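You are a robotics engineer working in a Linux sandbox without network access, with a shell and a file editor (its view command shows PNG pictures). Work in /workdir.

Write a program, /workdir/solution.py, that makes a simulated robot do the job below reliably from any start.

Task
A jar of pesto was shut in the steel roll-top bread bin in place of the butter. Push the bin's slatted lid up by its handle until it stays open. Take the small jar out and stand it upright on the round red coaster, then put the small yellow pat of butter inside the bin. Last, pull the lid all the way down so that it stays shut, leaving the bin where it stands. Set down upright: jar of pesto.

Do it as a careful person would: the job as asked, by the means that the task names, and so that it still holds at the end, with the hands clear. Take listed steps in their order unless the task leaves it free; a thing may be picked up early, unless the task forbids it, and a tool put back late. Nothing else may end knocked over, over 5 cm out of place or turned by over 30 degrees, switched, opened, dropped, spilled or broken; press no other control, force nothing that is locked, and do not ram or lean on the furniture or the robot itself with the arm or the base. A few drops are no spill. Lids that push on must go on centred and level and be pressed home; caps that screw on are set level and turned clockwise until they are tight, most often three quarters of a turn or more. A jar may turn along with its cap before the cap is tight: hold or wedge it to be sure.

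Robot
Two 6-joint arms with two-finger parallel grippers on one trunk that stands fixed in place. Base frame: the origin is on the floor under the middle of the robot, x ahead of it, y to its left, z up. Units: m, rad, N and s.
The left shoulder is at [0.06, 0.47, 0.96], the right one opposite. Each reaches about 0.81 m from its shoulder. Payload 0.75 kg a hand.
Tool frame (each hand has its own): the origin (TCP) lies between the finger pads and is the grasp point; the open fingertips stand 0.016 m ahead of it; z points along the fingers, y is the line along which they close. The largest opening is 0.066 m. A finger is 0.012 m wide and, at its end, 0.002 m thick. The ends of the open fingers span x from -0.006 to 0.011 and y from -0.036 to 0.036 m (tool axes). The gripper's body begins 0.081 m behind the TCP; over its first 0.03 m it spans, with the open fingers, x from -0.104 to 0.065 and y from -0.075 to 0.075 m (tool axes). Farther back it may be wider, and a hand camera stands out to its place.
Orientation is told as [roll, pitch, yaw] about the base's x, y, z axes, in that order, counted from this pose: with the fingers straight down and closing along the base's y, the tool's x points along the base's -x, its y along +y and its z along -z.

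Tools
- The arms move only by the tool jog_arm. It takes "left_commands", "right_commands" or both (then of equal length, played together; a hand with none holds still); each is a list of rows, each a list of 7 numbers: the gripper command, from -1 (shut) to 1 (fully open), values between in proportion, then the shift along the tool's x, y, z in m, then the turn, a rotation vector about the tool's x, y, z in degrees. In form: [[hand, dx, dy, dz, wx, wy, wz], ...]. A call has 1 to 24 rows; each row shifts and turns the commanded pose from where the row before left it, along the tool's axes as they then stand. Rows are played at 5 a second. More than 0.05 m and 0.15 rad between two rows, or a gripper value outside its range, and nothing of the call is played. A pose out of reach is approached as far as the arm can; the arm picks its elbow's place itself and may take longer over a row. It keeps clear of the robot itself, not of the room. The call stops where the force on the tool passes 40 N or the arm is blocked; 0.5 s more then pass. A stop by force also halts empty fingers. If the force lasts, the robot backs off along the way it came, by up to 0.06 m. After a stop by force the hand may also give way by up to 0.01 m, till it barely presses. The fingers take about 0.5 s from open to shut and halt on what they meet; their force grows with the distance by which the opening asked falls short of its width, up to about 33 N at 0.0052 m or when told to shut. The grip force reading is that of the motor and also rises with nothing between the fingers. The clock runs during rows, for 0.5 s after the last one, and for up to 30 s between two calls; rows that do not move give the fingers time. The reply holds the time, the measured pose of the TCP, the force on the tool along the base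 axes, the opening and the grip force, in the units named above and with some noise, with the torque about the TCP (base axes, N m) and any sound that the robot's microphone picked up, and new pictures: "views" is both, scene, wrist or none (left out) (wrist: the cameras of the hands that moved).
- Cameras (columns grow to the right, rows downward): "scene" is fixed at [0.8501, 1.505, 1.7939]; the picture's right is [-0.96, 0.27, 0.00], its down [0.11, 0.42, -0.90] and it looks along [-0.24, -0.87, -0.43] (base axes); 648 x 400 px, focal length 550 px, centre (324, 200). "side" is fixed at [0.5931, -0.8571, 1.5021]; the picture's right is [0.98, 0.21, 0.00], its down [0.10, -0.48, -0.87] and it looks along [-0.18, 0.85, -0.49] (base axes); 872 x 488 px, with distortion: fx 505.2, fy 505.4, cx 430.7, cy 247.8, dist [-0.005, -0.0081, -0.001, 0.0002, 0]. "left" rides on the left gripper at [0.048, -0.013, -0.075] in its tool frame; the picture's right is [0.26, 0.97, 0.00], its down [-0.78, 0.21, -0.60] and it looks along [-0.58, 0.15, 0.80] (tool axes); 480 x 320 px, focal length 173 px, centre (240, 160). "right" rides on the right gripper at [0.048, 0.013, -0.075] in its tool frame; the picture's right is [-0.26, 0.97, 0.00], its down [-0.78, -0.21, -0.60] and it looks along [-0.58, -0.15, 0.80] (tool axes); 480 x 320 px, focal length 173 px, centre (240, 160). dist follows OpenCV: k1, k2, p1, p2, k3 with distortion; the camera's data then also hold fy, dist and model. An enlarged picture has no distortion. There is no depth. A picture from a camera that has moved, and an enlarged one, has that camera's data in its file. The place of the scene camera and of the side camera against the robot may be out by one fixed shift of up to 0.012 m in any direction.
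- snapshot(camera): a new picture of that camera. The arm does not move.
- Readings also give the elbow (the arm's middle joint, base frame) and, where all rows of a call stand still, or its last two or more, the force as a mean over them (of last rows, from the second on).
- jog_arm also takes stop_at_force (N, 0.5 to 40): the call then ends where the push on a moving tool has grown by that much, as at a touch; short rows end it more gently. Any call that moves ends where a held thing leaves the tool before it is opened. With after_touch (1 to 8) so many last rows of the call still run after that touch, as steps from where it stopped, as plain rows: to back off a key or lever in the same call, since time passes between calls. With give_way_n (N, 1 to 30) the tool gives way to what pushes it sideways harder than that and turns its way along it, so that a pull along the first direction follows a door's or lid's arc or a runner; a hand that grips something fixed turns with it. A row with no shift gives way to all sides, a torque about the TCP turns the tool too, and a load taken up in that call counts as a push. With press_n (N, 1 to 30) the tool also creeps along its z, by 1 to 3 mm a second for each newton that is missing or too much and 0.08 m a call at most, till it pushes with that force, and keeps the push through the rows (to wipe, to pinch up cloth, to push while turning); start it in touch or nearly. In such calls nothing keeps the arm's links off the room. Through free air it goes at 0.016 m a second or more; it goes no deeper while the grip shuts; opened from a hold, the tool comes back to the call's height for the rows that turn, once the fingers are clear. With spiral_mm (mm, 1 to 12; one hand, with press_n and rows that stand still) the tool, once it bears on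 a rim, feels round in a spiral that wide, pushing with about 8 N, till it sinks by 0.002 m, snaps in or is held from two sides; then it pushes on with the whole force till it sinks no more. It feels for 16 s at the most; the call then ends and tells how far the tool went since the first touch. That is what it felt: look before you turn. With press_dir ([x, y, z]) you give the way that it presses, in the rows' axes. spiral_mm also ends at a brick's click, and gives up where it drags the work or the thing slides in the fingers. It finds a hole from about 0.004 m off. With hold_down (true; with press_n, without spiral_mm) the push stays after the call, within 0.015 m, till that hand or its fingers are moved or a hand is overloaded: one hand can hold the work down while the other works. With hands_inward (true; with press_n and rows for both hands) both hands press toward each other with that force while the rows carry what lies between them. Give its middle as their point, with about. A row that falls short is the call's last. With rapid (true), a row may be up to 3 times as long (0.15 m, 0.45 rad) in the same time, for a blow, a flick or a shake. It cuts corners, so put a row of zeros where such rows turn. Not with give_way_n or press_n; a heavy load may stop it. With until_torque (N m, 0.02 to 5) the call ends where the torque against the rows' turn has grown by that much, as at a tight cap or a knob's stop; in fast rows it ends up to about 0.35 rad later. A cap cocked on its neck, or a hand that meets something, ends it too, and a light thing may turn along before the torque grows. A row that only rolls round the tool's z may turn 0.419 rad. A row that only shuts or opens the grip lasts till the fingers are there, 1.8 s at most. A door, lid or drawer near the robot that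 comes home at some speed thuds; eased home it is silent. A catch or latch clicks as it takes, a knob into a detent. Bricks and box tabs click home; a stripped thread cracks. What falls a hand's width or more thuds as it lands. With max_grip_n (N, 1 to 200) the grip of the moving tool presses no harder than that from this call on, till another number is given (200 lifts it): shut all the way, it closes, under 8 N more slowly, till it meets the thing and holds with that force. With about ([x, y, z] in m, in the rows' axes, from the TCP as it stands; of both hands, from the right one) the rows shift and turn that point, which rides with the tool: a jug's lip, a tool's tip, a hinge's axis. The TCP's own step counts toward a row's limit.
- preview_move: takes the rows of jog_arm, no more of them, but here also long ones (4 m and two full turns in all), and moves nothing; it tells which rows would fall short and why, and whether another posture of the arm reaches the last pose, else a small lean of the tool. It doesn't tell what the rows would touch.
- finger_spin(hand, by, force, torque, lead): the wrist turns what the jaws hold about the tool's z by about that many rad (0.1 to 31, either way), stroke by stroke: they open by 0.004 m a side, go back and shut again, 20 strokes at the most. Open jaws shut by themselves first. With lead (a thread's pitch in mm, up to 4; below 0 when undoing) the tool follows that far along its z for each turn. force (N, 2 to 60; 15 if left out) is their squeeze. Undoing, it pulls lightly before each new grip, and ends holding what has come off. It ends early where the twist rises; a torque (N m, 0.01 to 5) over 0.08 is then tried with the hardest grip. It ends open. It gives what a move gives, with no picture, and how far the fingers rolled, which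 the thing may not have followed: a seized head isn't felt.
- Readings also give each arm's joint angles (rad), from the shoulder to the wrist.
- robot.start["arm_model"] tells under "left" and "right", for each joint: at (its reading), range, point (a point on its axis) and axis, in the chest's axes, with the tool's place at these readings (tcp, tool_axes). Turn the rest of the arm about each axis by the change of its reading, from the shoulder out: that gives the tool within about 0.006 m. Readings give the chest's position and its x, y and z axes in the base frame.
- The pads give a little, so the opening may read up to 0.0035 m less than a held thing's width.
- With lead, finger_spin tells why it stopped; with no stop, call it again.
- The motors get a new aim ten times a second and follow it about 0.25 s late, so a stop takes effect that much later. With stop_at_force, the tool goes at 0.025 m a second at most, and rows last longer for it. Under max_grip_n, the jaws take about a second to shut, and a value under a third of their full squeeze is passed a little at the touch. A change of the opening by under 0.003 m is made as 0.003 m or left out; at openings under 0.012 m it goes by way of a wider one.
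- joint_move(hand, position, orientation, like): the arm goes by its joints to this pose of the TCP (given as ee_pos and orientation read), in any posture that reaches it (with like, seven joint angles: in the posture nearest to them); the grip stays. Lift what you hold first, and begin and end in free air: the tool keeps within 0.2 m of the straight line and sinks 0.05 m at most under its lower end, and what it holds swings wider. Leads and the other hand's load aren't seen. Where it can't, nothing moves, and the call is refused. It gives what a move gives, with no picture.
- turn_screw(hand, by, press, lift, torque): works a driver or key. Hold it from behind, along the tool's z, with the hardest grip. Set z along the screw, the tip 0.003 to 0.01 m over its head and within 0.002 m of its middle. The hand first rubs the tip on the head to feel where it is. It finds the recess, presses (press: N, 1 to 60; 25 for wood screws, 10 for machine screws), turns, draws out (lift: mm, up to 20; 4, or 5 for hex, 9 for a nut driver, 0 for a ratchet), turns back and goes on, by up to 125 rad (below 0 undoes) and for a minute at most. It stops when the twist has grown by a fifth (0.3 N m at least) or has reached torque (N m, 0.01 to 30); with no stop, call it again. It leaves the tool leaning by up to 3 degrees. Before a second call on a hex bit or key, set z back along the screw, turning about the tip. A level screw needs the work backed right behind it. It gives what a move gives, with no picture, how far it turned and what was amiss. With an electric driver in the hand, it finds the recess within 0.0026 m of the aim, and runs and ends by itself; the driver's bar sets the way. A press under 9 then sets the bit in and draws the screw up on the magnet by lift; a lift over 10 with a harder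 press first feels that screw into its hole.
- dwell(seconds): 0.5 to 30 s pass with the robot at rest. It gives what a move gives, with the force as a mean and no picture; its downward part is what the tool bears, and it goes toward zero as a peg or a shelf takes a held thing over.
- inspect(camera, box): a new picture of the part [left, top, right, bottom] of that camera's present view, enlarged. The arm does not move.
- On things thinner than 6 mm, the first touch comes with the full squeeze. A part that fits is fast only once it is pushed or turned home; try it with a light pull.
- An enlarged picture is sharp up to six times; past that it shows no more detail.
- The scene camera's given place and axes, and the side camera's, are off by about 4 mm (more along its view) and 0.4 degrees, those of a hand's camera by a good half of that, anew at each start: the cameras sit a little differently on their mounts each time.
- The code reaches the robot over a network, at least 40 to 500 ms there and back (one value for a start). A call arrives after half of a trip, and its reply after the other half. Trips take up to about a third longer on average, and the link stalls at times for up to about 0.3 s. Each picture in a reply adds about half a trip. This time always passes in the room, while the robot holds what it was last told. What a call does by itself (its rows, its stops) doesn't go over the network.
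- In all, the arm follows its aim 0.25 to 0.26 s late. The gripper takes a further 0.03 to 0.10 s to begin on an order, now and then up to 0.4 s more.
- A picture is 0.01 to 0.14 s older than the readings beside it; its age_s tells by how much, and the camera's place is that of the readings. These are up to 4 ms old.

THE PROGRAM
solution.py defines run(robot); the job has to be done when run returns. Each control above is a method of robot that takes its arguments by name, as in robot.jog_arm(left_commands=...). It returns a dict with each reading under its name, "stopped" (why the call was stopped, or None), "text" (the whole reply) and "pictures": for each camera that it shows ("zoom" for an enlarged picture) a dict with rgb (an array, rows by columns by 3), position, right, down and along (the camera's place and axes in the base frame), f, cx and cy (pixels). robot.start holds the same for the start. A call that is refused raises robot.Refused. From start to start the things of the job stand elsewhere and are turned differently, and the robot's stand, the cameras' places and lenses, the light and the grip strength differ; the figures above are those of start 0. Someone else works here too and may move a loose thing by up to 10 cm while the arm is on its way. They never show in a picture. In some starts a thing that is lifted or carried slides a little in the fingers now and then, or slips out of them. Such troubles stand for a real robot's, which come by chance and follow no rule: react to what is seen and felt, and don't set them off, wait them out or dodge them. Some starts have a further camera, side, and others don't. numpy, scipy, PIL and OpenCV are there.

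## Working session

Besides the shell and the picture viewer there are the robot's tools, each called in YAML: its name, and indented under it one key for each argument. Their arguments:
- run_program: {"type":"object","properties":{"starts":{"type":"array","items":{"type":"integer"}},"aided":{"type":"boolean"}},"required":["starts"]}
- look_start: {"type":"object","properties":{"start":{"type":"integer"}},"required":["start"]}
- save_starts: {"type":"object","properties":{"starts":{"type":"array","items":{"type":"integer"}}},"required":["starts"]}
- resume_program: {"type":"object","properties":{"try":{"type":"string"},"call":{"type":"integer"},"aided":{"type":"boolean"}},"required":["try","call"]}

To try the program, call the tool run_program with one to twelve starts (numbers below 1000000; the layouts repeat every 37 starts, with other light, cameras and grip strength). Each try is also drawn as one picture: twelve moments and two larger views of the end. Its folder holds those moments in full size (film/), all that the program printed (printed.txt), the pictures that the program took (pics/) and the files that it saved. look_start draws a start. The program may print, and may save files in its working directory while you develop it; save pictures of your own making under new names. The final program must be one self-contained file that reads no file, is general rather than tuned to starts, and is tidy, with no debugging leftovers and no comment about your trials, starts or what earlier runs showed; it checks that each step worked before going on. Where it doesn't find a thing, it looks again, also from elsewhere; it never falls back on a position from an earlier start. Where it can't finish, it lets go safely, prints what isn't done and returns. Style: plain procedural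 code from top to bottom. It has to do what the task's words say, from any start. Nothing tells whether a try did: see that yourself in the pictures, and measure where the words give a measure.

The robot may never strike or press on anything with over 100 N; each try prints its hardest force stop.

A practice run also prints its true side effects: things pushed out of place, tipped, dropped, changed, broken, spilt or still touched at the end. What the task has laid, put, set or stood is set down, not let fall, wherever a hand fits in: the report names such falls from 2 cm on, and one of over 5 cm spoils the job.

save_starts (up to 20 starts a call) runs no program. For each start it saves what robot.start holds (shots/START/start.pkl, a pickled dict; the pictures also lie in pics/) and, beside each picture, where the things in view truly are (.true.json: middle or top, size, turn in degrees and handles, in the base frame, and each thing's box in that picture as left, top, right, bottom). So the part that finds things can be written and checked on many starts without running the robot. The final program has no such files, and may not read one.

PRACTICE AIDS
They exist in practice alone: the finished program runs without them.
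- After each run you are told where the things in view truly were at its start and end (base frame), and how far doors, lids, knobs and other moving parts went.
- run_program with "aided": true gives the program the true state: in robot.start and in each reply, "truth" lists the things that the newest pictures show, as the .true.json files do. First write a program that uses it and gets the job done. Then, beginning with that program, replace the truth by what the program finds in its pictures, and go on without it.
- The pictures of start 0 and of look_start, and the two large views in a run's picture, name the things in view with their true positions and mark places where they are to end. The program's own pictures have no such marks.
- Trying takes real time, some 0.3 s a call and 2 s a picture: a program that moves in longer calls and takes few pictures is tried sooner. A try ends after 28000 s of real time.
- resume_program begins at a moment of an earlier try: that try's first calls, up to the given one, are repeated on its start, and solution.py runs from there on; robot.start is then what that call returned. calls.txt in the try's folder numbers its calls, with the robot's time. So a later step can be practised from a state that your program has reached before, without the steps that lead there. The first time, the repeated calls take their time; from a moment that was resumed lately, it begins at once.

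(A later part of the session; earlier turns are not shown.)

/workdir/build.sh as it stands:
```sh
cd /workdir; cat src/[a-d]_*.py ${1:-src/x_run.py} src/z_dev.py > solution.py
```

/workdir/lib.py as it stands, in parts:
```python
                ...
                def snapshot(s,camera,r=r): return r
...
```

run_program:
  starts: [222,223,224,225,226,227,228,229,230,231,232,233]

```text
start 222: the program ran to its end; ended at 235 s after 104 calls; force stops 0; side effects: none; picture: runs/019_start222/film.png
truly, at the start (base frame, m): bread bin lid middle [0.523, 0.1, 0.992], turned to -0.0 degrees (shut 0.0, open 105.0); jar of pesto middle [0.56, 0.03, 0.951], turned -90.0 degrees; cork coaster middle [0.694, -0.229, 0.912], turned 158.0 degrees; butter pat middle [0.692, -0.325, 0.917], turned 23.0 degrees
truly, at the end (base frame, m): bread bin lid middle [0.525, 0.098, 0.992], turned to -0.0 degrees (shut 0.0, open 105.0); jar of pesto middle [0.691, -0.237, 0.95], turned -59.0 degrees; cork coaster middle [0.694, -0.229, 0.912], turned 158.0 degrees; butter pat middle [0.542, 0.042, 0.923], turned 30.0 degrees
truly, parts that move: bread bin lid turns from 0 (shut) to 105 (open) degrees: -0 at the start, -0 to 102.7 on the way, -0 at the end; nut cracker lever turns from 0 (shut) to 80 (open) degrees: -0 at the start, -0 to -0 on the way, -0 at the end; spring scale pan slides from -2 (shut) to 22 (open) mm: -0 at the start, -0 to -0 on the way, -0 at the end; baking top drawer slides from 0 (shut) to 377 (open) mm: 0 at the start, 0 to 0 on the way, 0 at the end; nut cracker ram slides from 0 (shut) to 35 (open) mm: -0 at the start, -0 to -0 on the way, -0 at the end; baking second drawer slides from 0 (shut) to 377 (open)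 mm: 0 at the start, 0 to 0 on the way, 0 at the end; salad spinner crank turns from 0 (shut) to 360 (open) degrees: -0 at the start, -0 to -0 on the way, -0 at the end; salad spinner lid turns from 0 (shut) to 100 (open) degrees: -0 at the start, -0 to -0 on the way, -0 at the end
Done: the jar stands on the coaster, the butter is in the bin and the lid is shut.

start 223: the program ran to its end; ended at 279 s after 118 calls; force stops 0; side effects: none; picture: runs/019_start223/film.png
truly, at the start (base frame, m): bread bin lid middle [0.523, 0.2, 0.992], turned to -0.0 degrees (shut 0.0, open 105.0); jar of pesto middle [0.56, 0.13, 0.951], turned -90.0 degrees; cork coaster middle [0.536, -0.072, 0.912], turned -37.0 degrees; butter pat middle [0.654, -0.32, 0.917], turned -58.0 degrees; pasta roller gap dial middle [0.602, -0.661, 0.985], turned to 0.0 degrees (shut 0.0, open 120.0)
truly, at the end (base frame, m): bread bin lid middle [0.524, 0.199, 0.992], turned to -0.0 degrees (shut 0.0, open 105.0); jar of pesto middle [0.532, -0.072, 0.95], turned -101.0 degrees; cork coaster middle [0.536, -0.072, 0.912], turned -37.0 degrees; butter pat middle [0.55, 0.131, 0.923], turned -24.0 degrees; pasta roller gap dial middle [0.602, -0.661, 0.985], turned to 0.0 degrees (shut 0.0, open 120.0)
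truly, parts that move: bread bin lid turns from 0 (shut) to 105 (open) degrees: -0 at the start, -0 to 102.9 on the way, -0 at the end; pasta roller gap dial turns from 0 (shut) to 120 (open) degrees: 0 at the start, 0 to 0 on the way, 0 at the end; spring scale needle turns from 0 (shut) to 320 (open) degrees: -0 at the start, -0 to -0 on the way, -0 at the end; baking top drawer slides from 0 (shut) to 377 (open) mm: 0 at the start, 0 to 0 on the way, 0 at the end; spring scale pan slides from -2 (shut) to 22 (open) mm: -0 at the start, -0 to -0 on the way, -0 at the end; nut cracker ram slides from 0 (shut) to 35 (open) mm: -0 at the start, -0 to -0 on the way, -0 at the end; baking second drawer slides from 0 (shut) to 377 (open) mm: 0 at the start, 0 to 0 on the way, 0 at the end; nut cracker lever turns from 0 (shut) to 80 (open) degrees: -0 at the start, -0 to -0 on the way, -0 at the end
Done: the jar stands on the coaster, the butter is in the bin and the lid is shut.

start 224: the program ran to its end; ended at 278 s after 113 calls; force stops 0; side effects: none; picture: runs/019_start224/film.png
truly, at the start (base frame, m): bread bin lid middle [0.523, 0.15, 0.992], turned to -0.0 degrees (shut 0.0, open 105.0); jar of pesto middle [0.56, 0.08, 0.951], turned -90.0 degrees; cork coaster middle [0.637, -0.154, 0.912], turned -110.0 degrees; butter pat middle [0.543, -0.2, 0.917], turned -26.0 degrees; pasta roller gap dial middle [0.602, -0.711, 0.985], turned to 0.0 degrees (shut 0.0, open 120.0)
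truly, at the end (base frame, m): bread bin lid middle [0.525, 0.15, 0.992], turned to -0.0 degrees (shut 0.0, open 105.0); jar of pesto middle [0.634, -0.152, 0.95], turned -113.0 degrees; cork coaster middle [0.637, -0.154, 0.912], turned -110.0 degrees; butter pat middle [0.535, 0.055, 0.923], turned -71.0 degrees; pasta roller gap dial middle [0.602, -0.711, 0.985], turned to 0.0 degrees (shut 0.0, open 120.0)
truly, parts that move: bread bin lid turns from 0 (shut) to 105 (open) degrees: -0 at the start, -0 to 102.4 on the way, -0 at the end; pasta roller gap dial turns from 0 (shut) to 120 (open) degrees: 0 at the start, 0 to 0 on the way, 0 at the end; spring scale needle turns from 0 (shut) to 320 (open) degrees: -0 at the start, -0 to -0 on the way, -0 at the end; nut cracker lever turns from 0 (shut) to 80 (open) degrees: -0 at the start, -0 to -0 on the way, -0 at the end; spring scale pan slides from -2 (shut) to 22 (open) mm: -0 at the start, -0 to -0 on the way, -0 at the end; baking top drawer slides from 0 (shut) to 377 (open) mm: 0 at the start, 0 to 0 on the way, 0 at the end; nut cracker ram slides from 0 (shut) to 35 (open) mm: -0 at the start, -0 to -0 on the way, -0 at the end; baking second drawer slides from 0 (shut) to 377 (open) mm: 0 at the start, 0 to 0 on the way, 0 at the end
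Done: the jar stands on the coaster, the butter is in the bin and the lid is shut.

start 225: the program ran to its end; ended at 324 s after 125 calls; force stops 0; side effects: none; picture: runs/019_start225/film.png
truly, at the start (base frame, m): bread bin lid middle [0.523, 0.2, 0.992], turned to -0.0 degrees (shut 0.0, open 105.0); jar of pesto middle [0.56, 0.13, 0.951], turned -90.0 degrees; cork coaster middle [0.529, -0.125, 0.912], turned 36.0 degrees; butter pat middle [0.679, -0.253, 0.917], turned -17.0 degrees; pasta roller gap dial middle [0.602, -0.661, 0.985], turned to 0.0 degrees (shut 0.0, open 120.0)
truly, at the end (base frame, m): bread bin lid middle [0.524, 0.198, 0.992], turned to -0.0 degrees (shut 0.0, open 105.0); jar of pesto middle [0.524, -0.122, 0.95], turned -128.0 degrees; cork coaster middle [0.529, -0.125, 0.912], turned 36.0 degrees; butter pat middle [0.556, 0.132, 0.923], turned 77.0 degrees; pasta roller gap dial middle [0.602, -0.661, 0.985], turned to 0.0 degrees (shut 0.0, open 120.0)
truly, parts that move: bread bin lid turns from 0 (shut) to 105 (open) degrees: -0 at the start, -0 to 102.8 on the way, -0 at the end; pasta roller gap dial turns from 0 (shut) to 120 (open) degrees: 0 at the start, 0 to 0 on the way, 0 at the end; spring scale needle turns from 0 (shut) to 320 (open) degrees: -0 at the start, -0 to -0 on the way, -0 at the end; baking top drawer slides from 0 (shut) to 377 (open) mm: 0 at the start, 0 to 0 on the way, 0 at the end; spring scale pan slides from -2 (shut) to 22 (open) mm: -0 at the start, -0 to -0 on the way, -0 at the end; nut cracker ram slides from 0 (shut) to 35 (open) mm: -0 at the start, -0 to -0 on the way, -0 at the end; baking second drawer slides from 0 (shut) to 377 (open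) mm: 0 at the start, 0 to 0 on the way, 0 at the end; nut cracker lever turns from 0 (shut) to 80 (open) degrees: -0 at the start, -0 to -0 on the way, -0 at the end
Done: the jar stands on the coaster, the butter is in the bin and the lid is shut.

start 226: the program ran to its end; ended at 240 s after 98 calls; force stops 0; side effects: none; picture: runs/019_start226/film.png
truly, at the start (base frame, m): bread bin lid middle [0.473, 0.05, 0.992], turned to -0.0 degrees (shut 0.0, open 105.0); cork coaster middle [0.643, -0.206, 0.912], turned -75.0 degrees; butter pat middle [0.545, -0.289, 0.917], turned -65.0 degrees
truly, at the end (base frame, m): bread bin lid middle [0.472, 0.049, 0.992], turned to -0.0 degrees (shut 0.0, open 105.0); jar of pesto middle [0.641, -0.21, 0.95], turned -49.0 degrees; cork coaster middle [0.643, -0.206, 0.912], turned -75.0 degrees; butter pat middle [0.493, -0.001, 0.923], turned -64.0 degrees
truly, parts that move: bread bin lid turns from 0 (shut) to 105 (open) degrees: -0 at the start, -0 to 102.5 on the way, -0 at the end; spring scale needle turns from 0 (shut) to 320 (open) degrees: -0 at the start, -0 to -0 on the way, -0 at the end; nut cracker lever turns from 0 (shut) to 80 (open) degrees: -0 at the start, -0 to -0 on the way, -0 at the end; baking top drawer slides from 0 (shut) to 377 (open) mm: 0 at the start, 0 to 0 on the way, 0 at the end; spring scale pan slides from -2 (shut) to 22 (open) mm: -0 at the start, -0 to -0 on the way, -0 at the end; nut cracker ram slides from 0 (shut) to 35 (open) mm: -0 at the start, -0 to -0 on the way, -0 at the end; baking second drawer slides from 0 (shut) to 377 (open) mm: 0 at the start, 0 to 0 on the way, 0 at the end; salad spinner lid turns from 0 (shut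) to 100 (open) degrees: -0 at the start, -0 to -0 on the way, -0 at the end
Done: the jar stands on the coaster, the butter is in the bin and the lid is shut.

start 227: the program ran to its end; ended at 255 s after 113 calls; force stops 0; side effects: none; picture: runs/019_start227/film.png
truly, at the start (base frame, m): bread bin lid middle [0.523, 0.15, 0.992], turned to -0.0 degrees (shut 0.0, open 105.0); jar of pesto middle [0.56, 0.08, 0.951], turned -90.0 degrees; cork coaster middle [0.527, -0.154, 0.912], turned -33.0 degrees; butter pat middle [0.631, -0.35, 0.917], turned -77.0 degrees; pasta roller gap dial middle [0.602, -0.711, 0.985], turned to 0.0 degrees (shut 0.0, open 120.0)
truly, at the end (base frame, m): bread bin lid middle [0.523, 0.149, 0.992], turned to -0.0 degrees (shut 0.0, open 105.0); jar of pesto middle [0.531, -0.147, 0.95], turned -53.0 degrees; cork coaster middle [0.529, -0.154, 0.912], turned -33.0 degrees; butter pat middle [0.544, 0.054, 0.923], turned -72.0 degrees; pasta roller gap dial middle [0.602, -0.711, 0.985], turned to 0.0 degrees (shut 0.0, open 120.0)
truly, parts that move: bread bin lid turns from 0 (shut) to 105 (open) degrees: -0 at the start, -0 to 101.4 on the way, -0 at the end; pasta roller gap dial turns from 0 (shut) to 120 (open) degrees: 0 at the start, 0 to 0 on the way, 0 at the end; nut cracker lever turns from 0 (shut) to 80 (open) degrees: -0 at the start, -0 to -0 on the way, -0 at the end; baking top drawer slides from 0 (shut) to 377 (open) mm: 0 at the start, 0 to 0 on the way, 0 at the end; spring scale pan slides from -2 (shut) to 22 (open) mm: -0 at the start, -0 to -0 on the way, -0 at the end; nut cracker ram slides from 0 (shut) to 35 (open) mm: -0 at the start, -0 to -0 on the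 way, -0 at the end; baking second drawer slides from 0 (shut) to 377 (open) mm: 0 at the start, 0 to 0 on the way, 0 at the end; salad spinner lid turns from 0 (shut) to 100 (open) degrees: -0 at the start, -0 to -0 on the way, -0 at the end
Done: the jar stands on the coaster, the butter is in the bin and the lid is shut.

start 228: the program ran to its end; ended at 281 s after 111 calls; force stops 0; side effects: none; picture: runs/019_start228/film.png
truly, at the start (base frame, m): bread bin lid middle [0.45, 0.038, 0.992], turned to -0.0 degrees (shut 0.0, open 105.0); jar of pesto middle [0.484, -0.034, 0.951], turned -92.0 degrees; cork coaster middle [0.506, -0.341, 0.912], turned -63.0 degrees; butter pat middle [0.452, -0.445, 0.917], turned 47.0 degrees
truly, at the end (base frame, m): bread bin lid middle [0.45, 0.037, 0.992], turned to -0.0 degrees (shut 0.0, open 105.0); jar of pesto middle [0.5, -0.349, 0.95], turned -59.0 degrees; cork coaster middle [0.506, -0.341, 0.912], turned -63.0 degrees; butter pat middle [0.467, -0.013, 0.923], turned 34.0 degrees
truly, parts that move: bread bin lid turns from 0 (shut) to 105 (open) degrees: -0 at the start, -0 to 102.6 on the way, -0 at the end; baking top drawer slides from 0 (shut) to 377 (open) mm: 0 at the start, 0 to 0 on the way, 0 at the end; spring scale pan slides from -2 (shut) to 22 (open) mm: -0 at the start, -0 to -0 on the way, -0 at the end; nut cracker lever turns from 0 (shut) to 80 (open) degrees: -0 at the start, -0 to -0 on the way, -0 at the end; nut cracker ram slides from 0 (shut) to 35 (open) mm: -0 at the start, -0 to -0 on the way, -0 at the end; salad spinner crank turns from 0 (shut) to 360 (open) degrees: -0 at the start, -0 to -0 on the way, -0 at the end; salad spinner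 lid turns from 0 (shut) to 100 (open) degrees: -0 at the start, -0 to -0 on the way, -0 at the end; butter churn lid turns from 0 (shut) to 115 (open) degrees: -0 at the start, -0 to -0 on the way, -0 at the end
Done: the jar stands on the coaster, the butter is in the bin and the lid is shut.

start 229: the program ran to its end; ended at 235 s after 102 calls; force stops 0; side effects: none; picture: runs/019_start229/film.png
truly, at the start (base frame, m): bread bin lid middle [0.473, 0.05, 0.992], turned to -0.0 degrees (shut 0.0, open 105.0); jar of pesto middle [0.51, -0.02, 0.951], turned -90.0 degrees; cork coaster middle [0.643, -0.258, 0.912], turned 107.0 degrees; butter pat middle [0.533, -0.419, 0.917], turned 177.0 degrees
truly, at the end (base frame, m): bread bin lid middle [0.473, 0.049, 0.992], turned to -0.0 degrees (shut 0.0, open 105.0); jar of pesto middle [0.642, -0.259, 0.95], turned -54.0 degrees; cork coaster middle [0.643, -0.258, 0.912], turned 106.0 degrees; butter pat middle [0.499, 0.0, 0.923], turned -150.0 degrees
truly, parts that move: bread bin lid turns from 0 (shut) to 105 (open) degrees: -0 at the start, -0 to 103 on the way, -0 at the end; spring scale needle turns from 0 (shut) to 320 (open) degrees: -0 at the start, -0 to -0 on the way, -0 at the end; spring scale pan slides from -2 (shut) to 22 (open) mm: -0 at the start, -0 to -0 on the way, -0 at the end; nut cracker lever turns from 0 (shut) to 80 (open) degrees: -0 at the start, -0 to -0 on the way, -0 at the end; baking top drawer slides from 0 (shut) to 377 (open) mm: 0 at the start, 0 to 0 on the way, 0 at the end; nut cracker ram slides from 0 (shut) to 35 (open) mm: -0 at the start, -0 to -0 on the way, -0 at the end; baking second drawer slides from 0 (shut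) to 377 (open) mm: 0 at the start, 0 to 0 on the way, 0 at the end; salad spinner lid turns from 0 (shut) to 100 (open) degrees: -0 at the start, -0 to -0 on the way, -0 at the end
Done: the jar stands on the coaster, the butter is in the bin and the lid is shut.

start 230: the program ran to its end; ended at 224 s after 88 calls; force stops 0; side effects: pesto jar01 broken; pesto jar01 was dropped, not set down; picture: runs/019_start230/film.png
truly, at the start (base frame, m): bread bin lid middle [0.503, 0.158, 0.992], turned to -0.0 degrees (shut 0.0, open 105.0); jar of pesto middle [0.528, 0.083, 0.951], turned -100.0 degrees; cork coaster middle [0.62, -0.123, 0.912], turned -6.0 degrees; butter pat middle [0.512, -0.346, 0.917], turned 46.0 degrees
truly, at the end (base frame, m): bread bin lid middle [0.555, 0.148, 1.138], turned to 102.2 degrees (shut 0.0, open 105.0); jar of pesto middle [9.784, -356.051, -59.991], turned -108.0 degrees; cork coaster middle [0.62, -0.123, 0.912], turned -6.0 degrees; butter pat middle [0.512, -0.346, 0.917], turned 46.0 degrees; bread bin top [0.584, 0.143, 0.916], turned -99.0 degrees; pasta roller gap dial middle [0.602, -0.761, 0.985], turned to 0.0 degrees (shut 0.0, open 120.0)
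truly, parts that move: bread bin lid turns from 0 (shut) to 105 (open) degrees: -0 at the start, -0 to 102.3 on the way, 102.2 at the end; spring scale needle turns from 0 (shut) to 320 (open) degrees: -0 at the start, -0 to -0 on the way, -0 at the end; pasta roller gap dial turns from 0 (shut) to 120 (open) degrees: 0 at the start, 0 to 0 on the way, 0 at the end; nut cracker lever turns from 0 (shut) to 80 (open) degrees: -0 at the start, -0 to -0 on the way, -0 at the end; baking top drawer slides from 0 (shut) to 377 (open) mm: 0 at the start, 0 to 0 on the way, 0 at the end; nut cracker ram slides from 0 (shut) to 35 (open) mm: -0 at the start, -0 to -0 on the way, -0 at the end; baking second drawer slides from 0 (shut) to 377 (open) mm: 0 at the start, 0 to 0 on the way, 0 at the end; spring scale pan slides from -2 (shut) to 22 (open) mm: -0 at the start, -0 to -0 on the way, -0 at the end
The jar isn't on the coaster, the butter isn't in the bin and the lid is open.

start 231: the program ran to its end; ended at 254 s after 106 calls; force stops 0; side effects: none; picture: runs/019_start231/film.png
truly, at the start (base frame, m): bread bin lid middle [0.45, 0.165, 0.992], turned to -0.0 degrees (shut 0.0, open 105.0); jar of pesto middle [0.49, 0.096, 0.951], turned -88.0 degrees; cork coaster middle [0.529, -0.141, 0.912], turned 122.0 degrees; butter pat middle [0.528, -0.383, 0.917], turned 93.0 degrees; pasta roller gap dial middle [0.552, -0.711, 0.985], turned to 0.0 degrees (shut 0.0, open 120.0)
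truly, at the end (base frame, m): bread bin lid middle [0.45, 0.162, 0.992], turned to -0.0 degrees (shut 0.0, open 105.0); jar of pesto middle [0.53, -0.149, 0.95], turned -43.0 degrees; cork coaster middle [0.529, -0.141, 0.912], turned 122.0 degrees; butter pat middle [0.471, 0.107, 0.923], turned 126.0 degrees; pasta roller gap dial middle [0.552, -0.711, 0.985], turned to 0.0 degrees (shut 0.0, open 120.0); bread bin middle [0.533, 0.166, 0.973], turned -87.0 degrees
truly, parts that move: bread bin lid turns from 0 (shut) to 105 (open) degrees: -0 at the start, -0 to 102.4 on the way, -0 at the end; pasta roller gap dial turns from 0 (shut) to 120 (open) degrees: 0 at the start, 0 to 0 on the way, 0 at the end; baking top drawer slides from 0 (shut) to 377 (open) mm: 0 at the start, 0 to 0 on the way, 0 at the end; spring scale pan slides from -2 (shut) to 22 (open) mm: -0 at the start, -0 to -0 on the way, -0 at the end; baking second drawer slides from 0 (shut) to 377 (open) mm: 0 at the start, 0 to 0 on the way, 0 at the end; nut cracker ram slides from 0 (shut) to 35 (open) mm: -0 at the start, -0 to -0 on the way, -0 at the end; nut cracker lever turns from 0 (shut) to 80 (open) degrees: -0 at the start, -0 to -0 on the way, -0 at the end; salad spinner lid turns from 0 (shut) to 100 (open) degrees: -0 at the start, -0 to -0 on the way, -0 at the end
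Done: the jar stands on the coaster, the butter is in the bin and the lid is shut.

start 232: the program ran to its end; ended at 249 s after 107 calls; force stops 0; side effects: none; picture: runs/019_start232/film.png
truly, at the start (base frame, m): bread bin lid middle [0.473, 0.05, 0.992], turned to -0.0 degrees (shut 0.0, open 105.0); jar of pesto middle [0.51, -0.02, 0.951], turned -90.0 degrees; cork coaster middle [0.572, -0.217, 0.912], turned -59.0 degrees; butter pat middle [0.45, -0.269, 0.917], turned 58.0 degrees
truly, at the end (base frame, m): bread bin lid middle [0.473, 0.05, 0.992], turned to 0.2 degrees (shut 0.0, open 105.0); jar of pesto middle [0.572, -0.221, 0.95], turned -45.0 degrees; cork coaster middle [0.572, -0.216, 0.912], turned -59.0 degrees; butter pat middle [0.483, -0.002, 0.923], turned 36.0 degrees
truly, parts that move: bread bin lid turns from 0 (shut) to 105 (open) degrees: -0 at the start, -0 to 102.2 on the way, 0.2 at the end; spring scale needle turns from 0 (shut) to 320 (open) degrees: -0 at the start, -0 to -0 on the way, -0 at the end; nut cracker lever turns from 0 (shut) to 80 (open) degrees: -0 at the start, -0 to -0 on the way, -0 at the end; baking top drawer slides from 0 (shut) to 377 (open) mm: 0 at the start, 0 to 0 on the way, 0 at the end; spring scale pan slides from -2 (shut) to 22 (open) mm: -0 at the start, -0 to -0 on the way, -0 at the end; nut cracker ram slides from 0 (shut) to 35 (open) mm: -0 at the start, -0 to -0 on the way, -0 at the end; baking second drawer slides from 0 (shut) to 377 (open) mm: 0 at the start, 0 to 0 on the way, 0 at the end; salad spinner lid turns from 0 (shut) to 100 (open) degrees: -0 at the start, -0 to -0 on the way, -0 at the end
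Done: the jar stands on the coaster, the butter is in the bin and the lid is shut.

start 233: the program ran to its end; ended at 262 s after 98 calls; force stops 0; side effects: none; picture: runs/019_start233/film.png
truly, at the start (base frame, m): bread bin lid middle [0.473, 0.2, 0.992], turned to -0.0 degrees (shut 0.0, open 105.0); cork coaster middle [0.474, -0.051, 0.912], turned -94.0 degrees; butter pat middle [0.467, -0.256, 0.917], turned -131.0 degrees; pasta roller gap dial middle [0.552, -0.661, 0.985], turned to 0.0 degrees (shut 0.0, open 120.0); pasta roller back roller middle [0.568, -0.77, 0.998], turned to 0.0 degrees (shut 0.0, open 360.0); bread bin middle [0.556, 0.2, 0.973], turned -90.0 degrees; pasta roller crank middle [0.551, -0.801, 0.998], turned to 0.0 degrees (shut 0.0, open 360.0)
truly, at the end (base frame, m): bread bin lid middle [0.475, 0.199, 0.992], turned to -0.0 degrees (shut 0.0, open 105.0); jar of pesto middle [0.468, -0.051, 0.95], turned -86.0 degrees; cork coaster middle [0.474, -0.051, 0.912], turned -94.0 degrees; butter pat middle [0.489, 0.106, 0.923], turned -157.0 degrees; pasta roller gap dial middle [0.552, -0.661, 0.985], turned to 0.0 degrees (shut 0.0, open 120.0); pasta roller back roller middle [0.568, -0.77, 0.998], turned to 0.0 degrees (shut 0.0, open 360.0); bread bin middle [0.558, 0.2, 0.973], turned -90.0 degrees; pasta roller crank middle [0.551, -0.801, 0.998], turned to 0.0 degrees (shut 0.0, open 360.0)
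truly, parts that move: bread bin lid turns from 0 (shut) to 105 (open) degrees: -0 at the start, -0 to 102.6 on the way, -0 at the end; pasta roller gap dial turns from 0 (shut) to 120 (open) degrees: 0 at the start, 0 to 0 on the way, 0 at the end; pasta roller back roller turns from 0 (shut) to 360 (open) degrees: 0 at the start, 0 to 0 on the way, 0 at the end; pasta roller crank turns from 0 (shut) to 360 (open) degrees: 0 at the start, 0 to 0 on the way, 0 at the end; nut cracker lever turns from 0 (shut) to 80 (open) degrees: -0 at the start, -0 to -0 on the way, -0 at the end; baking top drawer slides from 0 (shut) to 377 (open) mm: 0 at the start, 0 to 0 on the way, 0 at the end; spring scale pan slides from -2 (shut) to 22 (open) mm: -0 at the start, -0 to -0 on the way, -0 at the end; nut cracker ram slides from 0 (shut) to 35 (open) mm: -0 at the start, -0 to -0 on the way, -0 at the end
Done: the jar stands on the coaster, the butter is in the bin and the lid is shut.
```

View /workdir/runs/019_start230/film.png

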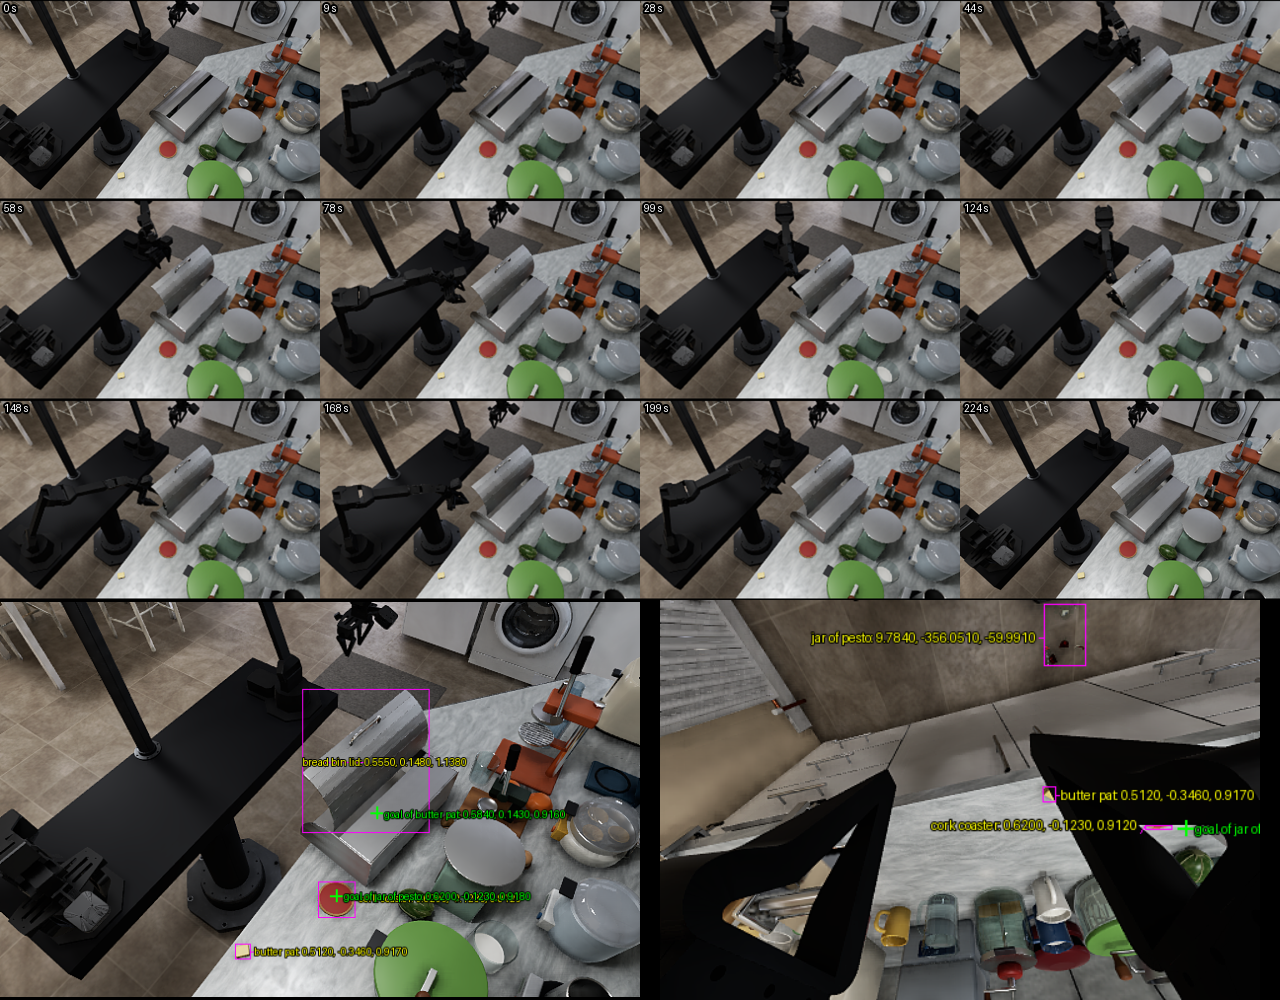

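```bash
cd /workdir; ls runs/019_start230 runs/019_start230/film runs/019_start230/pics | head -120; cut -c1-220 runs/019_start230/calls.txt | sed -n 25,70p
```

```text
runs/019_start230:
calls.txt
film
film.png
pics
printed.txt
solution.py

runs/019_start230/film:
00_0s.png
01_9s.png
02_28s.png
03_44s.png
04_58s.png
05_78s.png
06_99s.png
07_124s.png
08_148s.png
09_168s.png
10_199s.png
11_224s.png

runs/019_start230/pics:
000_left.json
000_left.png
000_right.json
000_right.png
000_scene.json
000_scene.png
000_side.json
000_side.png
001_left.json
001_left.png
002_right.json
002_right.png
003_scene.json
003_scene.png
004_side.json
004_side.png
007_right.json
007_right.png
011_left.json
011_left.png
016_left.json
016_left.png
030_left.json
030_left.png
035_right.json
035_right.png
037_right.json
037_right.png
040_right.json
040_right.png
046_left.json
046_left.png
048_left.json
048_left.png
062_left.json
062_left.png
066_right.json
066_right.png
069_right.json
069_right.png
071_right.json
071_right.png
084_right.json
084_right.png
087_right.json
087_right.png
089_right.json
089_right.png
091_right.json
091_right.png
093_right.json
093_right.png
096_right.json
096_right.png
098_right.json
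098_right.png
101_right.json
101_right.png
103_right.json
103_right.png
105_right.json
105_right.png
107_right.json
107_right.png
110_right.json
110_right.png
25 70.1 s snapshot
26 74.1 s jog_arm
27 74.4 s snapshot
28 78.0 s jog_arm
29 78.4 s snapshot
30 93.3 s jog_arm
31 99.2 s jog_arm
32 100.4 s jog_arm
33 100.7 s snapshot
34 102.6 s jog_arm
35 102.9 s snapshot
36 105.5 s jog_arm
37 108.0 s jog_arm
38 110.0 s jog_arm
39 117.2 s jog_arm
40 118.6 s jog_arm
41 120.1 s jog_arm
42 121.5 s jog_arm
43 124.0 s jog_arm
44 126.5 s jog_arm
45 129.1 s jog_arm
46 129.5 s snapshot
47 136.3 s jog_arm
48 141.6 s jog_arm
49 142.0 s snapshot
50 148.2 s jog_arm
51 148.6 s snapshot
52 150.3 s jog_arm
53 150.6 s snapshot
54 153.2 s jog_arm
55 155.7 s jog_arm
56 157.7 s jog_arm
57 164.5 s jog_arm
58 165.5 s jog_arm
59 167.7 s jog_arm
60 168.7 s joint_move
61 170.6 s jog_arm
62 173.0 s jog_arm
63 175.3 s jog_arm
64 175.7 s snapshot
65 178.0 s jog_arm
66 178.3 s snapshot
67 180.7 s jog_arm
68 181.1 s snapshot
69 184.2 s jog_arm
70 184.6 s snapshot
```

```bash
cd /workdir; cp solution.py old/final_v1.py; sh build.sh; tail -3 solution.py; cat calls.py
```

```text
        trace("!end")
        _pickle.dump(_LOG, open("log.pkl", "wb"))
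        open("trace.txt", "w").write("\n".join(_OUT) + "\n")
import pickle,sys,numpy as np
L=pickle.load(open(f'/workdir/runs/{sys.argv[1]}/log.pkl','rb')); a,b=map(float,sys.argv[2:4])
for i,(m,k,r,st) in enumerate(L):
    if 'time_s' in r and a<=r['time_s']<=b and k:
        h='left' if 'left_commands' in k or k.get('camera')=='left' else 'right'
        rows=k.get(h+'_commands',[])
        tr=[(t['name'][:3],t['centre'],t.get('tilt')) for t in r.get('truth') or [] if t['name'] in sys.argv[4:]]
        print(i,r['time_s'],m[:4],h[0],len(rows),'g%.2f'%rows[-1][0] if rows else '',k.get('max_grip_n',''),r[h+'_ee_pos'],'F',r[h+'_wrist_force'],'o',r[h+'_opening'],r[h+'_grasp_force'],(r['stopped'] or '')[:50],*tr)
```

run_program:
  starts: [230]
  aided: true

```text
start 230: the program ran to its end; ended at 308 s after 121 calls; force stops 0; side effects: none; picture: runs/020_start230/film.png
truly, at the start (base frame, m): bread bin lid middle [0.503, 0.158, 0.992], turned to -0.0 degrees (shut 0.0, open 105.0); jar of pesto middle [0.528, 0.083, 0.951], turned -100.0 degrees; cork coaster middle [0.62, -0.123, 0.912], turned -6.0 degrees; butter pat middle [0.512, -0.346, 0.917], turned 46.0 degrees
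truly, at the end (base frame, m): bread bin lid middle [0.499, 0.157, 0.993], turned to 0.3 degrees (shut 0.0, open 105.0); jar of pesto middle [0.62, -0.13, 0.95], turned -59.0 degrees; cork coaster middle [0.62, -0.123, 0.912], turned -6.0 degrees; butter pat middle [0.493, 0.063, 0.923], turned 13.0 degrees; pasta roller gap dial middle [0.602, -0.761, 0.985], turned to 0.0 degrees (shut 0.0, open 120.0)
truly, parts that move: bread bin lid turns from 0 (shut) to 105 (open) degrees: -0 at the start, -0 to 103.4 on the way, 0.3 at the end; spring scale needle turns from 0 (shut) to 320 (open) degrees: -0 at the start, -0 to -0 on the way, -0 at the end; pasta roller gap dial turns from 0 (shut) to 120 (open) degrees: 0 at the start, 0 to 0 on the way, 0 at the end; nut cracker lever turns from 0 (shut) to 80 (open) degrees: -0 at the start, -0 to -0 on the way, -0 at the end; baking top drawer slides from 0 (shut) to 377 (open) mm: 0 at the start, 0 to 0 on the way, 0 at the end; nut cracker ram slides from 0 (shut) to 35 (open) mm: -0 at the start, -0 to -0 on the way, -0 at the end; baking second drawer slides from 0 (shut) to 377 (open) mm: 0 at the start, 0 to 0 on the way, 0 at the end; spring scale pan slides from -2 (shut) to 22 (open) mm: -0 at the start, -0 to -0 on the way, -0 at the end
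Done: the jar stands on the coaster, the butter is in the bin and the lid is shut.
```

```bash
cd /workdir; cat > solution.py <<'E'
import numpy as np
def run(robot):
    s = robot.start
    print(s["text"])
    for cam in ("right", "scene", "side"):
        r = robot.snapshot(camera=cam)
        for t in r.get("truth") or []:
            if t["name"] in ("jar of pesto", "bread bin lid"): print(cam, t)
E
sed -n 1,5p runs/019_start230/calls.txt; grep -v "^\[.*\] move.* 0 \|known\|fingers" runs/020_start230/trace.txt | cut -c1-230 | sed -n 10,70p
```

```text
1 0.2 s snapshot
2 0.8 s snapshot
3 1.3 s snapshot
4 1.8 s snapshot
5 9.4 s jog_arm
[58] route left [ 0.02  0.   -0.02  0.01 -0.01  0.04  0.01 -0.1 ] gap 62 (ends 70 158) elbow 1.58 wrist 1.18 roll 0.39
[64] route right [ 0.   -0.06  0.01 -0.06  0.02 -0.03  0.03 -0.03] gap 63 (ends 249 69) elbow 1.03 wrist 0.98 roll 0.41
[70] sight right fit 0.36 matched 242 of 411, 2.5 sigma
[74] look 28 right butter 0.94 d0.34 [ 0.013 -0.497] [ 9 -3] | coaster 0.97 d0.42 [ 0.08  -0.259] [ 5 -2] |
[78] look 30 right jar 0.91 d0.31 [-0.051 -0.074] [-3 -5] | coaster 0.96 d0.35 [ 0.075 -0.258] [0 0] |
[78] clear 0.10071304507236314 0.07114892786925714 0.10071304507236314
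[78] !leg jar left 1.2 [-12.  40.] [-11.  40.] [-0.087 -0.08 ]
[78] route right [ 0.04 -0.01 -0.   -0.05  0.03 -0.01 -0.   -0.07] gap 28 (ends 28 242) elbow 1.16 wrist 1.02 roll 0.21
[91] route left [ 0.02  0.01 -0.01 -0.07 -0.    0.02  0.    0.02] gap 21 (ends 158 21) elbow 1.58 wrist 0.70 roll 0.89
[97] look 33 left jar 0.80 d0.17 [-0.045 -0.07 ] [ 3 -1] |
[99] look 35 left jar 0.86 d0.15 [-0.044 -0.07 ] [5 0] |
[102] grip before left jar opening 0.066 tcp-foot [-0.6  0.8 43.5]
[105] grip gripped left jar opening 0.0488 tcp-foot [ 0.6 -0.  43.8]
[107] route left [ 0.   -0.    0.   -0.01  0.01  0.    0.   -0.01  0.    0.    0.   -0.01
  0.   -0.    0.   -0.01] gap 20 (ends 28 20) elbow 1.48 wrist 0.65 roll 0.93
[116] move left 1 [0.7 0.4 7.6]
[117] move left 2 [ 1.1 -0.3  7.5]
[118] move left 3 [ 1.1 -0.7  7.4]
[122] grip down left jar opening 0.0445 tcp-foot [ 0.2 -0.9 66.6]
[128] look 48 left jar 0.95 d0.25 [-0.088 -0.081] [ 0 -1] |
[128] clear 0.10071304507236314 0.07114892786925714 0.10071304507236314
[128] route left [ 0.    0.02 -0.   -0.05 -0.01  0.06  0.02 -0.13] gap 33 (ends 33 158) elbow 1.58 wrist 0.84 roll 0.08
[136] route right [ 0.01  0.02 -0.02 -0.05  0.01  0.02 -0.01 -0.04] gap 102 (ends 244 102) elbow 1.35 wrist 0.90 roll 0.02
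[142] look 51 right coaster 0.98 d0.25 [ 0.075 -0.256] [0 1] |
[142] !leg jar right 0.3 [21. 31.] [60. 31.] [ 0.075 -0.256]
[142] route right [-0.07  0.03  0.05 -0.02 -0.06  0.    0.04  0.03] gap 24 (ends 104 24) elbow 1.19 wrist 0.77 roll 1.05
[148] look 53 right jar 0.84 d0.16 [-0.087 -0.078] [2 3] |
[150] look 55 right jar 0.85 d0.14 [-0.087 -0.078] [1 3] |
[153] grip before right jar opening 0.066 tcp-foot [-2.3 -0.4 42.6]
[156] grip gripped right jar opening 0.0488 tcp-foot [-1.2  0.4 42.8]
[158] route right [-0.1  -0.    0.03  0.07 -0.13 -0.    0.04  0.14 -0.13 -0.02  0.03  0.21
 -0.08 -0.03  0.01  0.24] gap 15 (ends 18 25) elbow 0.97 wrist 0.42 roll 1.08
[178] grip down right jar opening 0.0488 tcp-foot [-0.6 -1.7 42.5]
[186] look 72 right jar 0.96 d0.25 [ 0.078 -0.262] [1 2] | coaster 0.73 d0.26 [ 0.075 -0.256] [0 1] |
[190] look 74 right butter 0.94 d0.25 [ 0.011 -0.493] [7 2] | coaster 0.41 d0.42 [ 0.075 -0.258] [ 0 -1] |
[190] !leg butter right 1.5 [42. 38.] [13. 33.] [-0.073 -0.089]
[195] look 77 right butter 0.96 d0.16 [ 0.01  -0.484] [ 6 10] |
[198] look 79 right butter 0.96 d0.14 [ 0.012 -0.484] [ 8 11] |
[201] grip before right butter opening 0.0556 tcp-foot [-4.4 -4.6 20.6]
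[205] grip gripped right butter opening 0.0236 tcp-foot [-2.8 -3.9 21.4]
[207] route right [ 0.03 -0.02  0.01  0.26 -0.03  0.07  0.01  0.2  -0.1   0.08  0.01  0.13
 -0.09  0.06  0.02  0.05] gap 14 (ends 28 19) elbow 0.82 wrist 0.39 roll 1.31
[233] grip down right butter opening 0.0236 tcp-foot [-4.1 -2.6 22.5]
[239] route right [-0.03  0.    0.06  0.06 -0.03 -0.    0.02  0.18] gap 21 (ends 21 22) elbow 1.07 wrist 0.72 roll 1.02
[243] look 102 right jar 0.78 d0.32 [ 0.08  -0.262] [4 2] | butter 0.98 d0.25 [-0.076 -0.094] [0 0] | coaster 0.89 d0.31 [ 0.073 -0.256] [-2  1] |
[243] route right [ 0.02 -0.09 -0.02  0.22  0.01 -0.04 -0.01  0.12] gap 19 (ends 22 92) elbow 1.33 wrist 0.73 roll 0.17
[248] look 104 right jar 0.96 d0.25 [ 0.077 -0.262] [1 2] | coaster 0.73 d0.26 [ 0.075 -0.257] [0 1] |
[248] route right [ 0.    0.    0.   -0.04  0.01  0.   -0.01 -0.03] gap 93 (ends 93 242) elbow 1.36 wrist 0.91 roll 0.01
[254] route left [ 0.01  0.01 -0.   -0.11  0.    0.02  0.   -0.01] gap 70 (ends 155 70) elbow 1.57 wrist 1.19 roll 0.39
[259] sight left fit 0.32 matched 169 of 411, 0.6 sigma
[287] !lid 0.4 0.0057 ([0.584, 0.143], -9.2, -0.0)
[298] sight left fit 0.43 matched 222 of 419, 0.9 sigma
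[298] route left [ 0.    0.02  0.01 -0.01 -0.    0.04  0.01 -0.05] gap 135 (ends 135 260) elbow 1.58 wrist 1.19 roll 0.40
[304] route right [ 0.02 -0.01 -0.02 -0.14 -0.    0.   -0.   -0.22] gap 237 (ends 243 241) elbow 1.58 wrist 1.68 roll 0.00
[308] !end
```

resume_program:
  try: "019_start230"
  call: 58
  aided: true

```text
start 230: the program ran to its end; ended at 167 s after 3 calls; force stops 0; side effects: pesto jar01 is still touched; picture: runs/021_start230/film.png
truly, at the start (base frame, m): bread bin lid middle [0.503, 0.158, 0.992], turned to -0.0 degrees (shut 0.0, open 105.0); jar of pesto middle [0.528, 0.083, 0.951], turned -100.0 degrees; cork coaster middle [0.62, -0.123, 0.912], turned -6.0 degrees; butter pat middle [0.512, -0.346, 0.917], turned 46.0 degrees
truly, at the end (base frame, m): bread bin lid middle [0.555, 0.148, 1.138], turned to 102.2 degrees (shut 0.0, open 105.0); jar of pesto middle [0.448, 0.044, 0.978], turned -96.0 degrees; cork coaster middle [0.62, -0.123, 0.912], turned -6.0 degrees; butter pat middle [0.512, -0.346, 0.917], turned 46.0 degrees; bread bin middle [0.585, 0.143, 0.973], turned -99.0 degrees; lettuce heart middle [0.787, -0.04, 0.935], turned -91.0 degrees; spring scale needle middle [0.8, 0.09, 0.969], turned to -0.0 degrees (shut 0.0, open 320.0); walnut middle [0.759, 0.225, 0.924], turned -90.0 degrees; spring scale middle [0.858, 0.08, 0.985], turned -90.0 degrees; spring scale pan middle [0.86, 0.08, 1.089], slid to -0.0 (shut -0.002, open 0.022); baking top drawer middle [0.726, 0.298, 0.783], slid to 0.0 (shut 0.0, open 0.377)
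truly, parts that move: bread bin lid turns from 0 (shut) to 105 (open) degrees: -0 at the start, -0 to 102.3 on the way, 102.2 at the end; spring scale needle turns from 0 (shut) to 320 (open) degrees: -0 at the start, -0 to -0 on the way, -0 at the end; pasta roller gap dial turns from 0 (shut) to 120 (open) degrees: 0 at the start, 0 to 0 on the way, 0 at the end; nut cracker lever turns from 0 (shut) to 80 (open) degrees: -0 at the start, -0 to -0 on the way, -0 at the end; baking top drawer slides from 0 (shut) to 377 (open) mm: 0 at the start, 0 to 0 on the way, 0 at the end; nut cracker ram slides from 0 (shut) to 35 (open) mm: -0 at the start, -0 to -0 on the way, -0 at the end; baking second drawer slides from 0 (shut) to 377 (open) mm: 0 at the start, 0 to 0 on the way, 0 at the end; spring scale pan slides from -2 (shut) to 22 (open) mm: -0 at the start, -0 to -0 on the way, -0 at the end
time_s: 165.5
left_ee_pos: [0.3078, 0.4683, 1.1579]
left_orientation: [-0.014, -0.023, -0.03]
left_wrist_force: [-1.8, 0.7, -1.9]
left_ft_torque: [-0.03, -0.09, 0.02]
left_opening: 0.066
left_grasp_force: 0.1
left_joint angles: [-0.005, -0.332, 0.0, 1.583, 0.016, 1.869, -0.03]
left_elbow: [0.0189, 0.47, 1.263]
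right_ee_pos: [0.4371, 0.0587, 0.9888]
right_orientation: [-0.206, -1.014, 0.724]
right_wrist_force: [8.9, 20.4, -4.3]
right_ft_torque: [-0.21, 0.03, -0.32]
right_opening: 0.0489
right_grasp_force: 27.1
right_joint angles: [1.105, 0.585, 0.0, 1.274, -1.03, 0.621, 1.162]
right_elbow: [0.1569, -0.2779, 1.1769]
right joints allow a turn about the tool's z of: [1.92, -4.189]
chest position: [0.0001, 0.0001, 0.96]
chest axes: [[1.0, 0.0, 0.0], [0.0, 1.0, 0.0], [0.0, 0.0, 1.0]]
right {'name': 'bread bin lid', 'centre': [0.555, 0.148, 1.138], 'handles': [[0.519, 0.154, 1.206]], 'moves': 'turns', 'axis': [0.16, 0.99, 0.0], 'pivot': [0.587, 0.143, 1.044], 'now': 102.2, 'shut_open': [0.0, 105.0]}
right {'name': 'jar of pesto', 'centre': [0.448, 0.044, 0.978], 'size': [0.05, 0.05, 0.07], 'yaw': -96.0, 'tilt': 2, 'foot_top_z': [0.941, 1.014]}
scene {'name': 'bread bin lid', 'centre': [0.555, 0.148, 1.138], 'handles': [[0.519, 0.154, 1.206]], 'moves': 'turns', 'axis': [0.16, 0.99, 0.0], 'pivot': [0.587, 0.143, 1.044], 'now': 102.2, 'shut_open': [0.0, 105.0]}
scene {'name': 'jar of pesto', 'centre': [0.448, 0.044, 0.978], 'size': [0.05, 0.05, 0.07], 'yaw': -96.0, 'tilt': 2, 'foot_top_z': [0.941, 1.014]}
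side {'name': 'bread bin lid', 'centre': [0.555, 0.148, 1.138], 'handles': [[0.519, 0.154, 1.206]], 'moves': 'turns', 'axis': [0.16, 0.99, 0.0], 'pivot': [0.587, 0.143, 1.044], 'now': 102.2, 'shut_open': [0.0, 105.0]}
side {'name': 'jar of pesto', 'centre': [0.448, 0.044, 0.978], 'size': [0.05, 0.05, 0.07], 'yaw': -96.0, 'tilt': 2, 'foot_top_z': [0.942, 1.014]}
```

resume_program:
  try: "019_start230"
  call: 59
  aided: true

```text
start 230: the program ran to its end; ended at 169 s after 3 calls; force stops 0; side effects: pesto jar01 broken; pesto jar01 was dropped, not set down; picture: runs/022_start230/film.png
truly, at the start (base frame, m): bread bin lid middle [0.503, 0.158, 0.992], turned to -0.0 degrees (shut 0.0, open 105.0); jar of pesto middle [0.528, 0.083, 0.951], turned -100.0 degrees; cork coaster middle [0.62, -0.123, 0.912], turned -6.0 degrees; butter pat middle [0.512, -0.346, 0.917], turned 46.0 degrees
truly, at the end (base frame, m): bread bin lid middle [0.555, 0.148, 1.138], turned to 102.2 degrees (shut 0.0, open 105.0); cork coaster middle [0.62, -0.123, 0.912], turned -6.0 degrees; butter pat middle [0.512, -0.346, 0.917], turned 46.0 degrees; bread bin top [0.584, 0.143, 0.916], turned -99.0 degrees; bread bin middle [0.585, 0.143, 0.973], turned -99.0 degrees; lettuce heart middle [0.787, -0.04, 0.935], turned -91.0 degrees; spring scale needle middle [0.8, 0.09, 0.969], turned to -0.0 degrees (shut 0.0, open 320.0); walnut middle [0.759, 0.225, 0.924], turned -90.0 degrees
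truly, parts that move: bread bin lid turns from 0 (shut) to 105 (open) degrees: -0 at the start, -0 to 102.2 on the way, 102.2 at the end; spring scale needle turns from 0 (shut) to 320 (open) degrees: -0 at the start, -0 to -0 on the way, -0 at the end; spring scale pan slides from -2 (shut) to 22 (open) mm: -0 at the start, -0 to -0 on the way, -0 at the end; baking top drawer slides from 0 (shut) to 377 (open) mm: 0 at the start, 0 to 0 on the way, 0 at the end
time_s: 167.7
left_ee_pos: [0.3078, 0.4683, 1.1579]
left_orientation: [-0.014, -0.023, -0.03]
left_wrist_force: [1.6, 1.2, 1.1]
left_ft_torque: [0.09, 0.04, 0.04]
left_opening: 0.066
left_grasp_force: 0.1
left_joint angles: [-0.005, -0.332, 0.0, 1.583, 0.016, 1.869, -0.03]
left_elbow: [0.0189, 0.47, 1.263]
right_ee_pos: [0.4039, 0.0115, 1.0122]
right_orientation: [-0.194, -0.951, 0.862]
right_wrist_force: [-0.7, -3.1, -0.3]
right_ft_torque: [0.09, 0.08, 0.05]
right_opening: 0.0
right_grasp_force: 20.6
right_joint angles: [1.07, 0.337, 0.0, 1.564, -0.869, 0.48, 0.937]
right_elbow: [0.1349, -0.3339, 1.2229]
right joints allow a turn about the tool's z of: [2.094, -4.014]
chest position: [0.0001, 0.0001, 0.96]
chest axes: [[1.0, 0.0, 0.0], [0.0, 1.0, 0.0], [0.0, 0.0, 1.0]]
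heard: crash
stopped in row 4 (right hand): the held thing left the tool; the commanded pose is now the measured one
right {'name': 'bread bin lid', 'centre': [0.555, 0.148, 1.138], 'handles': [[0.519, 0.154, 1.206]], 'moves': 'turns', 'axis': [0.16, 0.99, 0.0], 'pivot': [0.587, 0.143, 1.044], 'now': 102.2, 'shut_open': [0.0, 105.0]}
right {'name': 'jar of pesto', 'centre': [9.784, -356.051, -59.991], 'size': [0.05, 0.05, 0.07], 'yaw': -108.0, 'tilt': 75, 'foot_top_z': [-60.034, -59.948]}
scene {'name': 'bread bin lid', 'centre': [0.555, 0.148, 1.138], 'handles': [[0.519, 0.154, 1.206]], 'moves': 'turns', 'axis': [0.16, 0.99, 0.0], 'pivot': [0.587, 0.143, 1.044], 'now': 102.2, 'shut_open': [0.0, 105.0]}
scene {'name': 'jar of pesto', 'centre': [9.784, -356.051, -59.991], 'size': [0.05, 0.05, 0.07], 'yaw': -108.0, 'tilt': 75, 'foot_top_z': [-60.034, -59.948]}
side {'name': 'bread bin lid', 'centre': [0.555, 0.148, 1.138], 'handles': [[0.519, 0.154, 1.206]], 'moves': 'turns', 'axis': [0.16, 0.99, 0.0], 'pivot': [0.587, 0.143, 1.044], 'now': 102.2, 'shut_open': [0.0, 105.0]}
```

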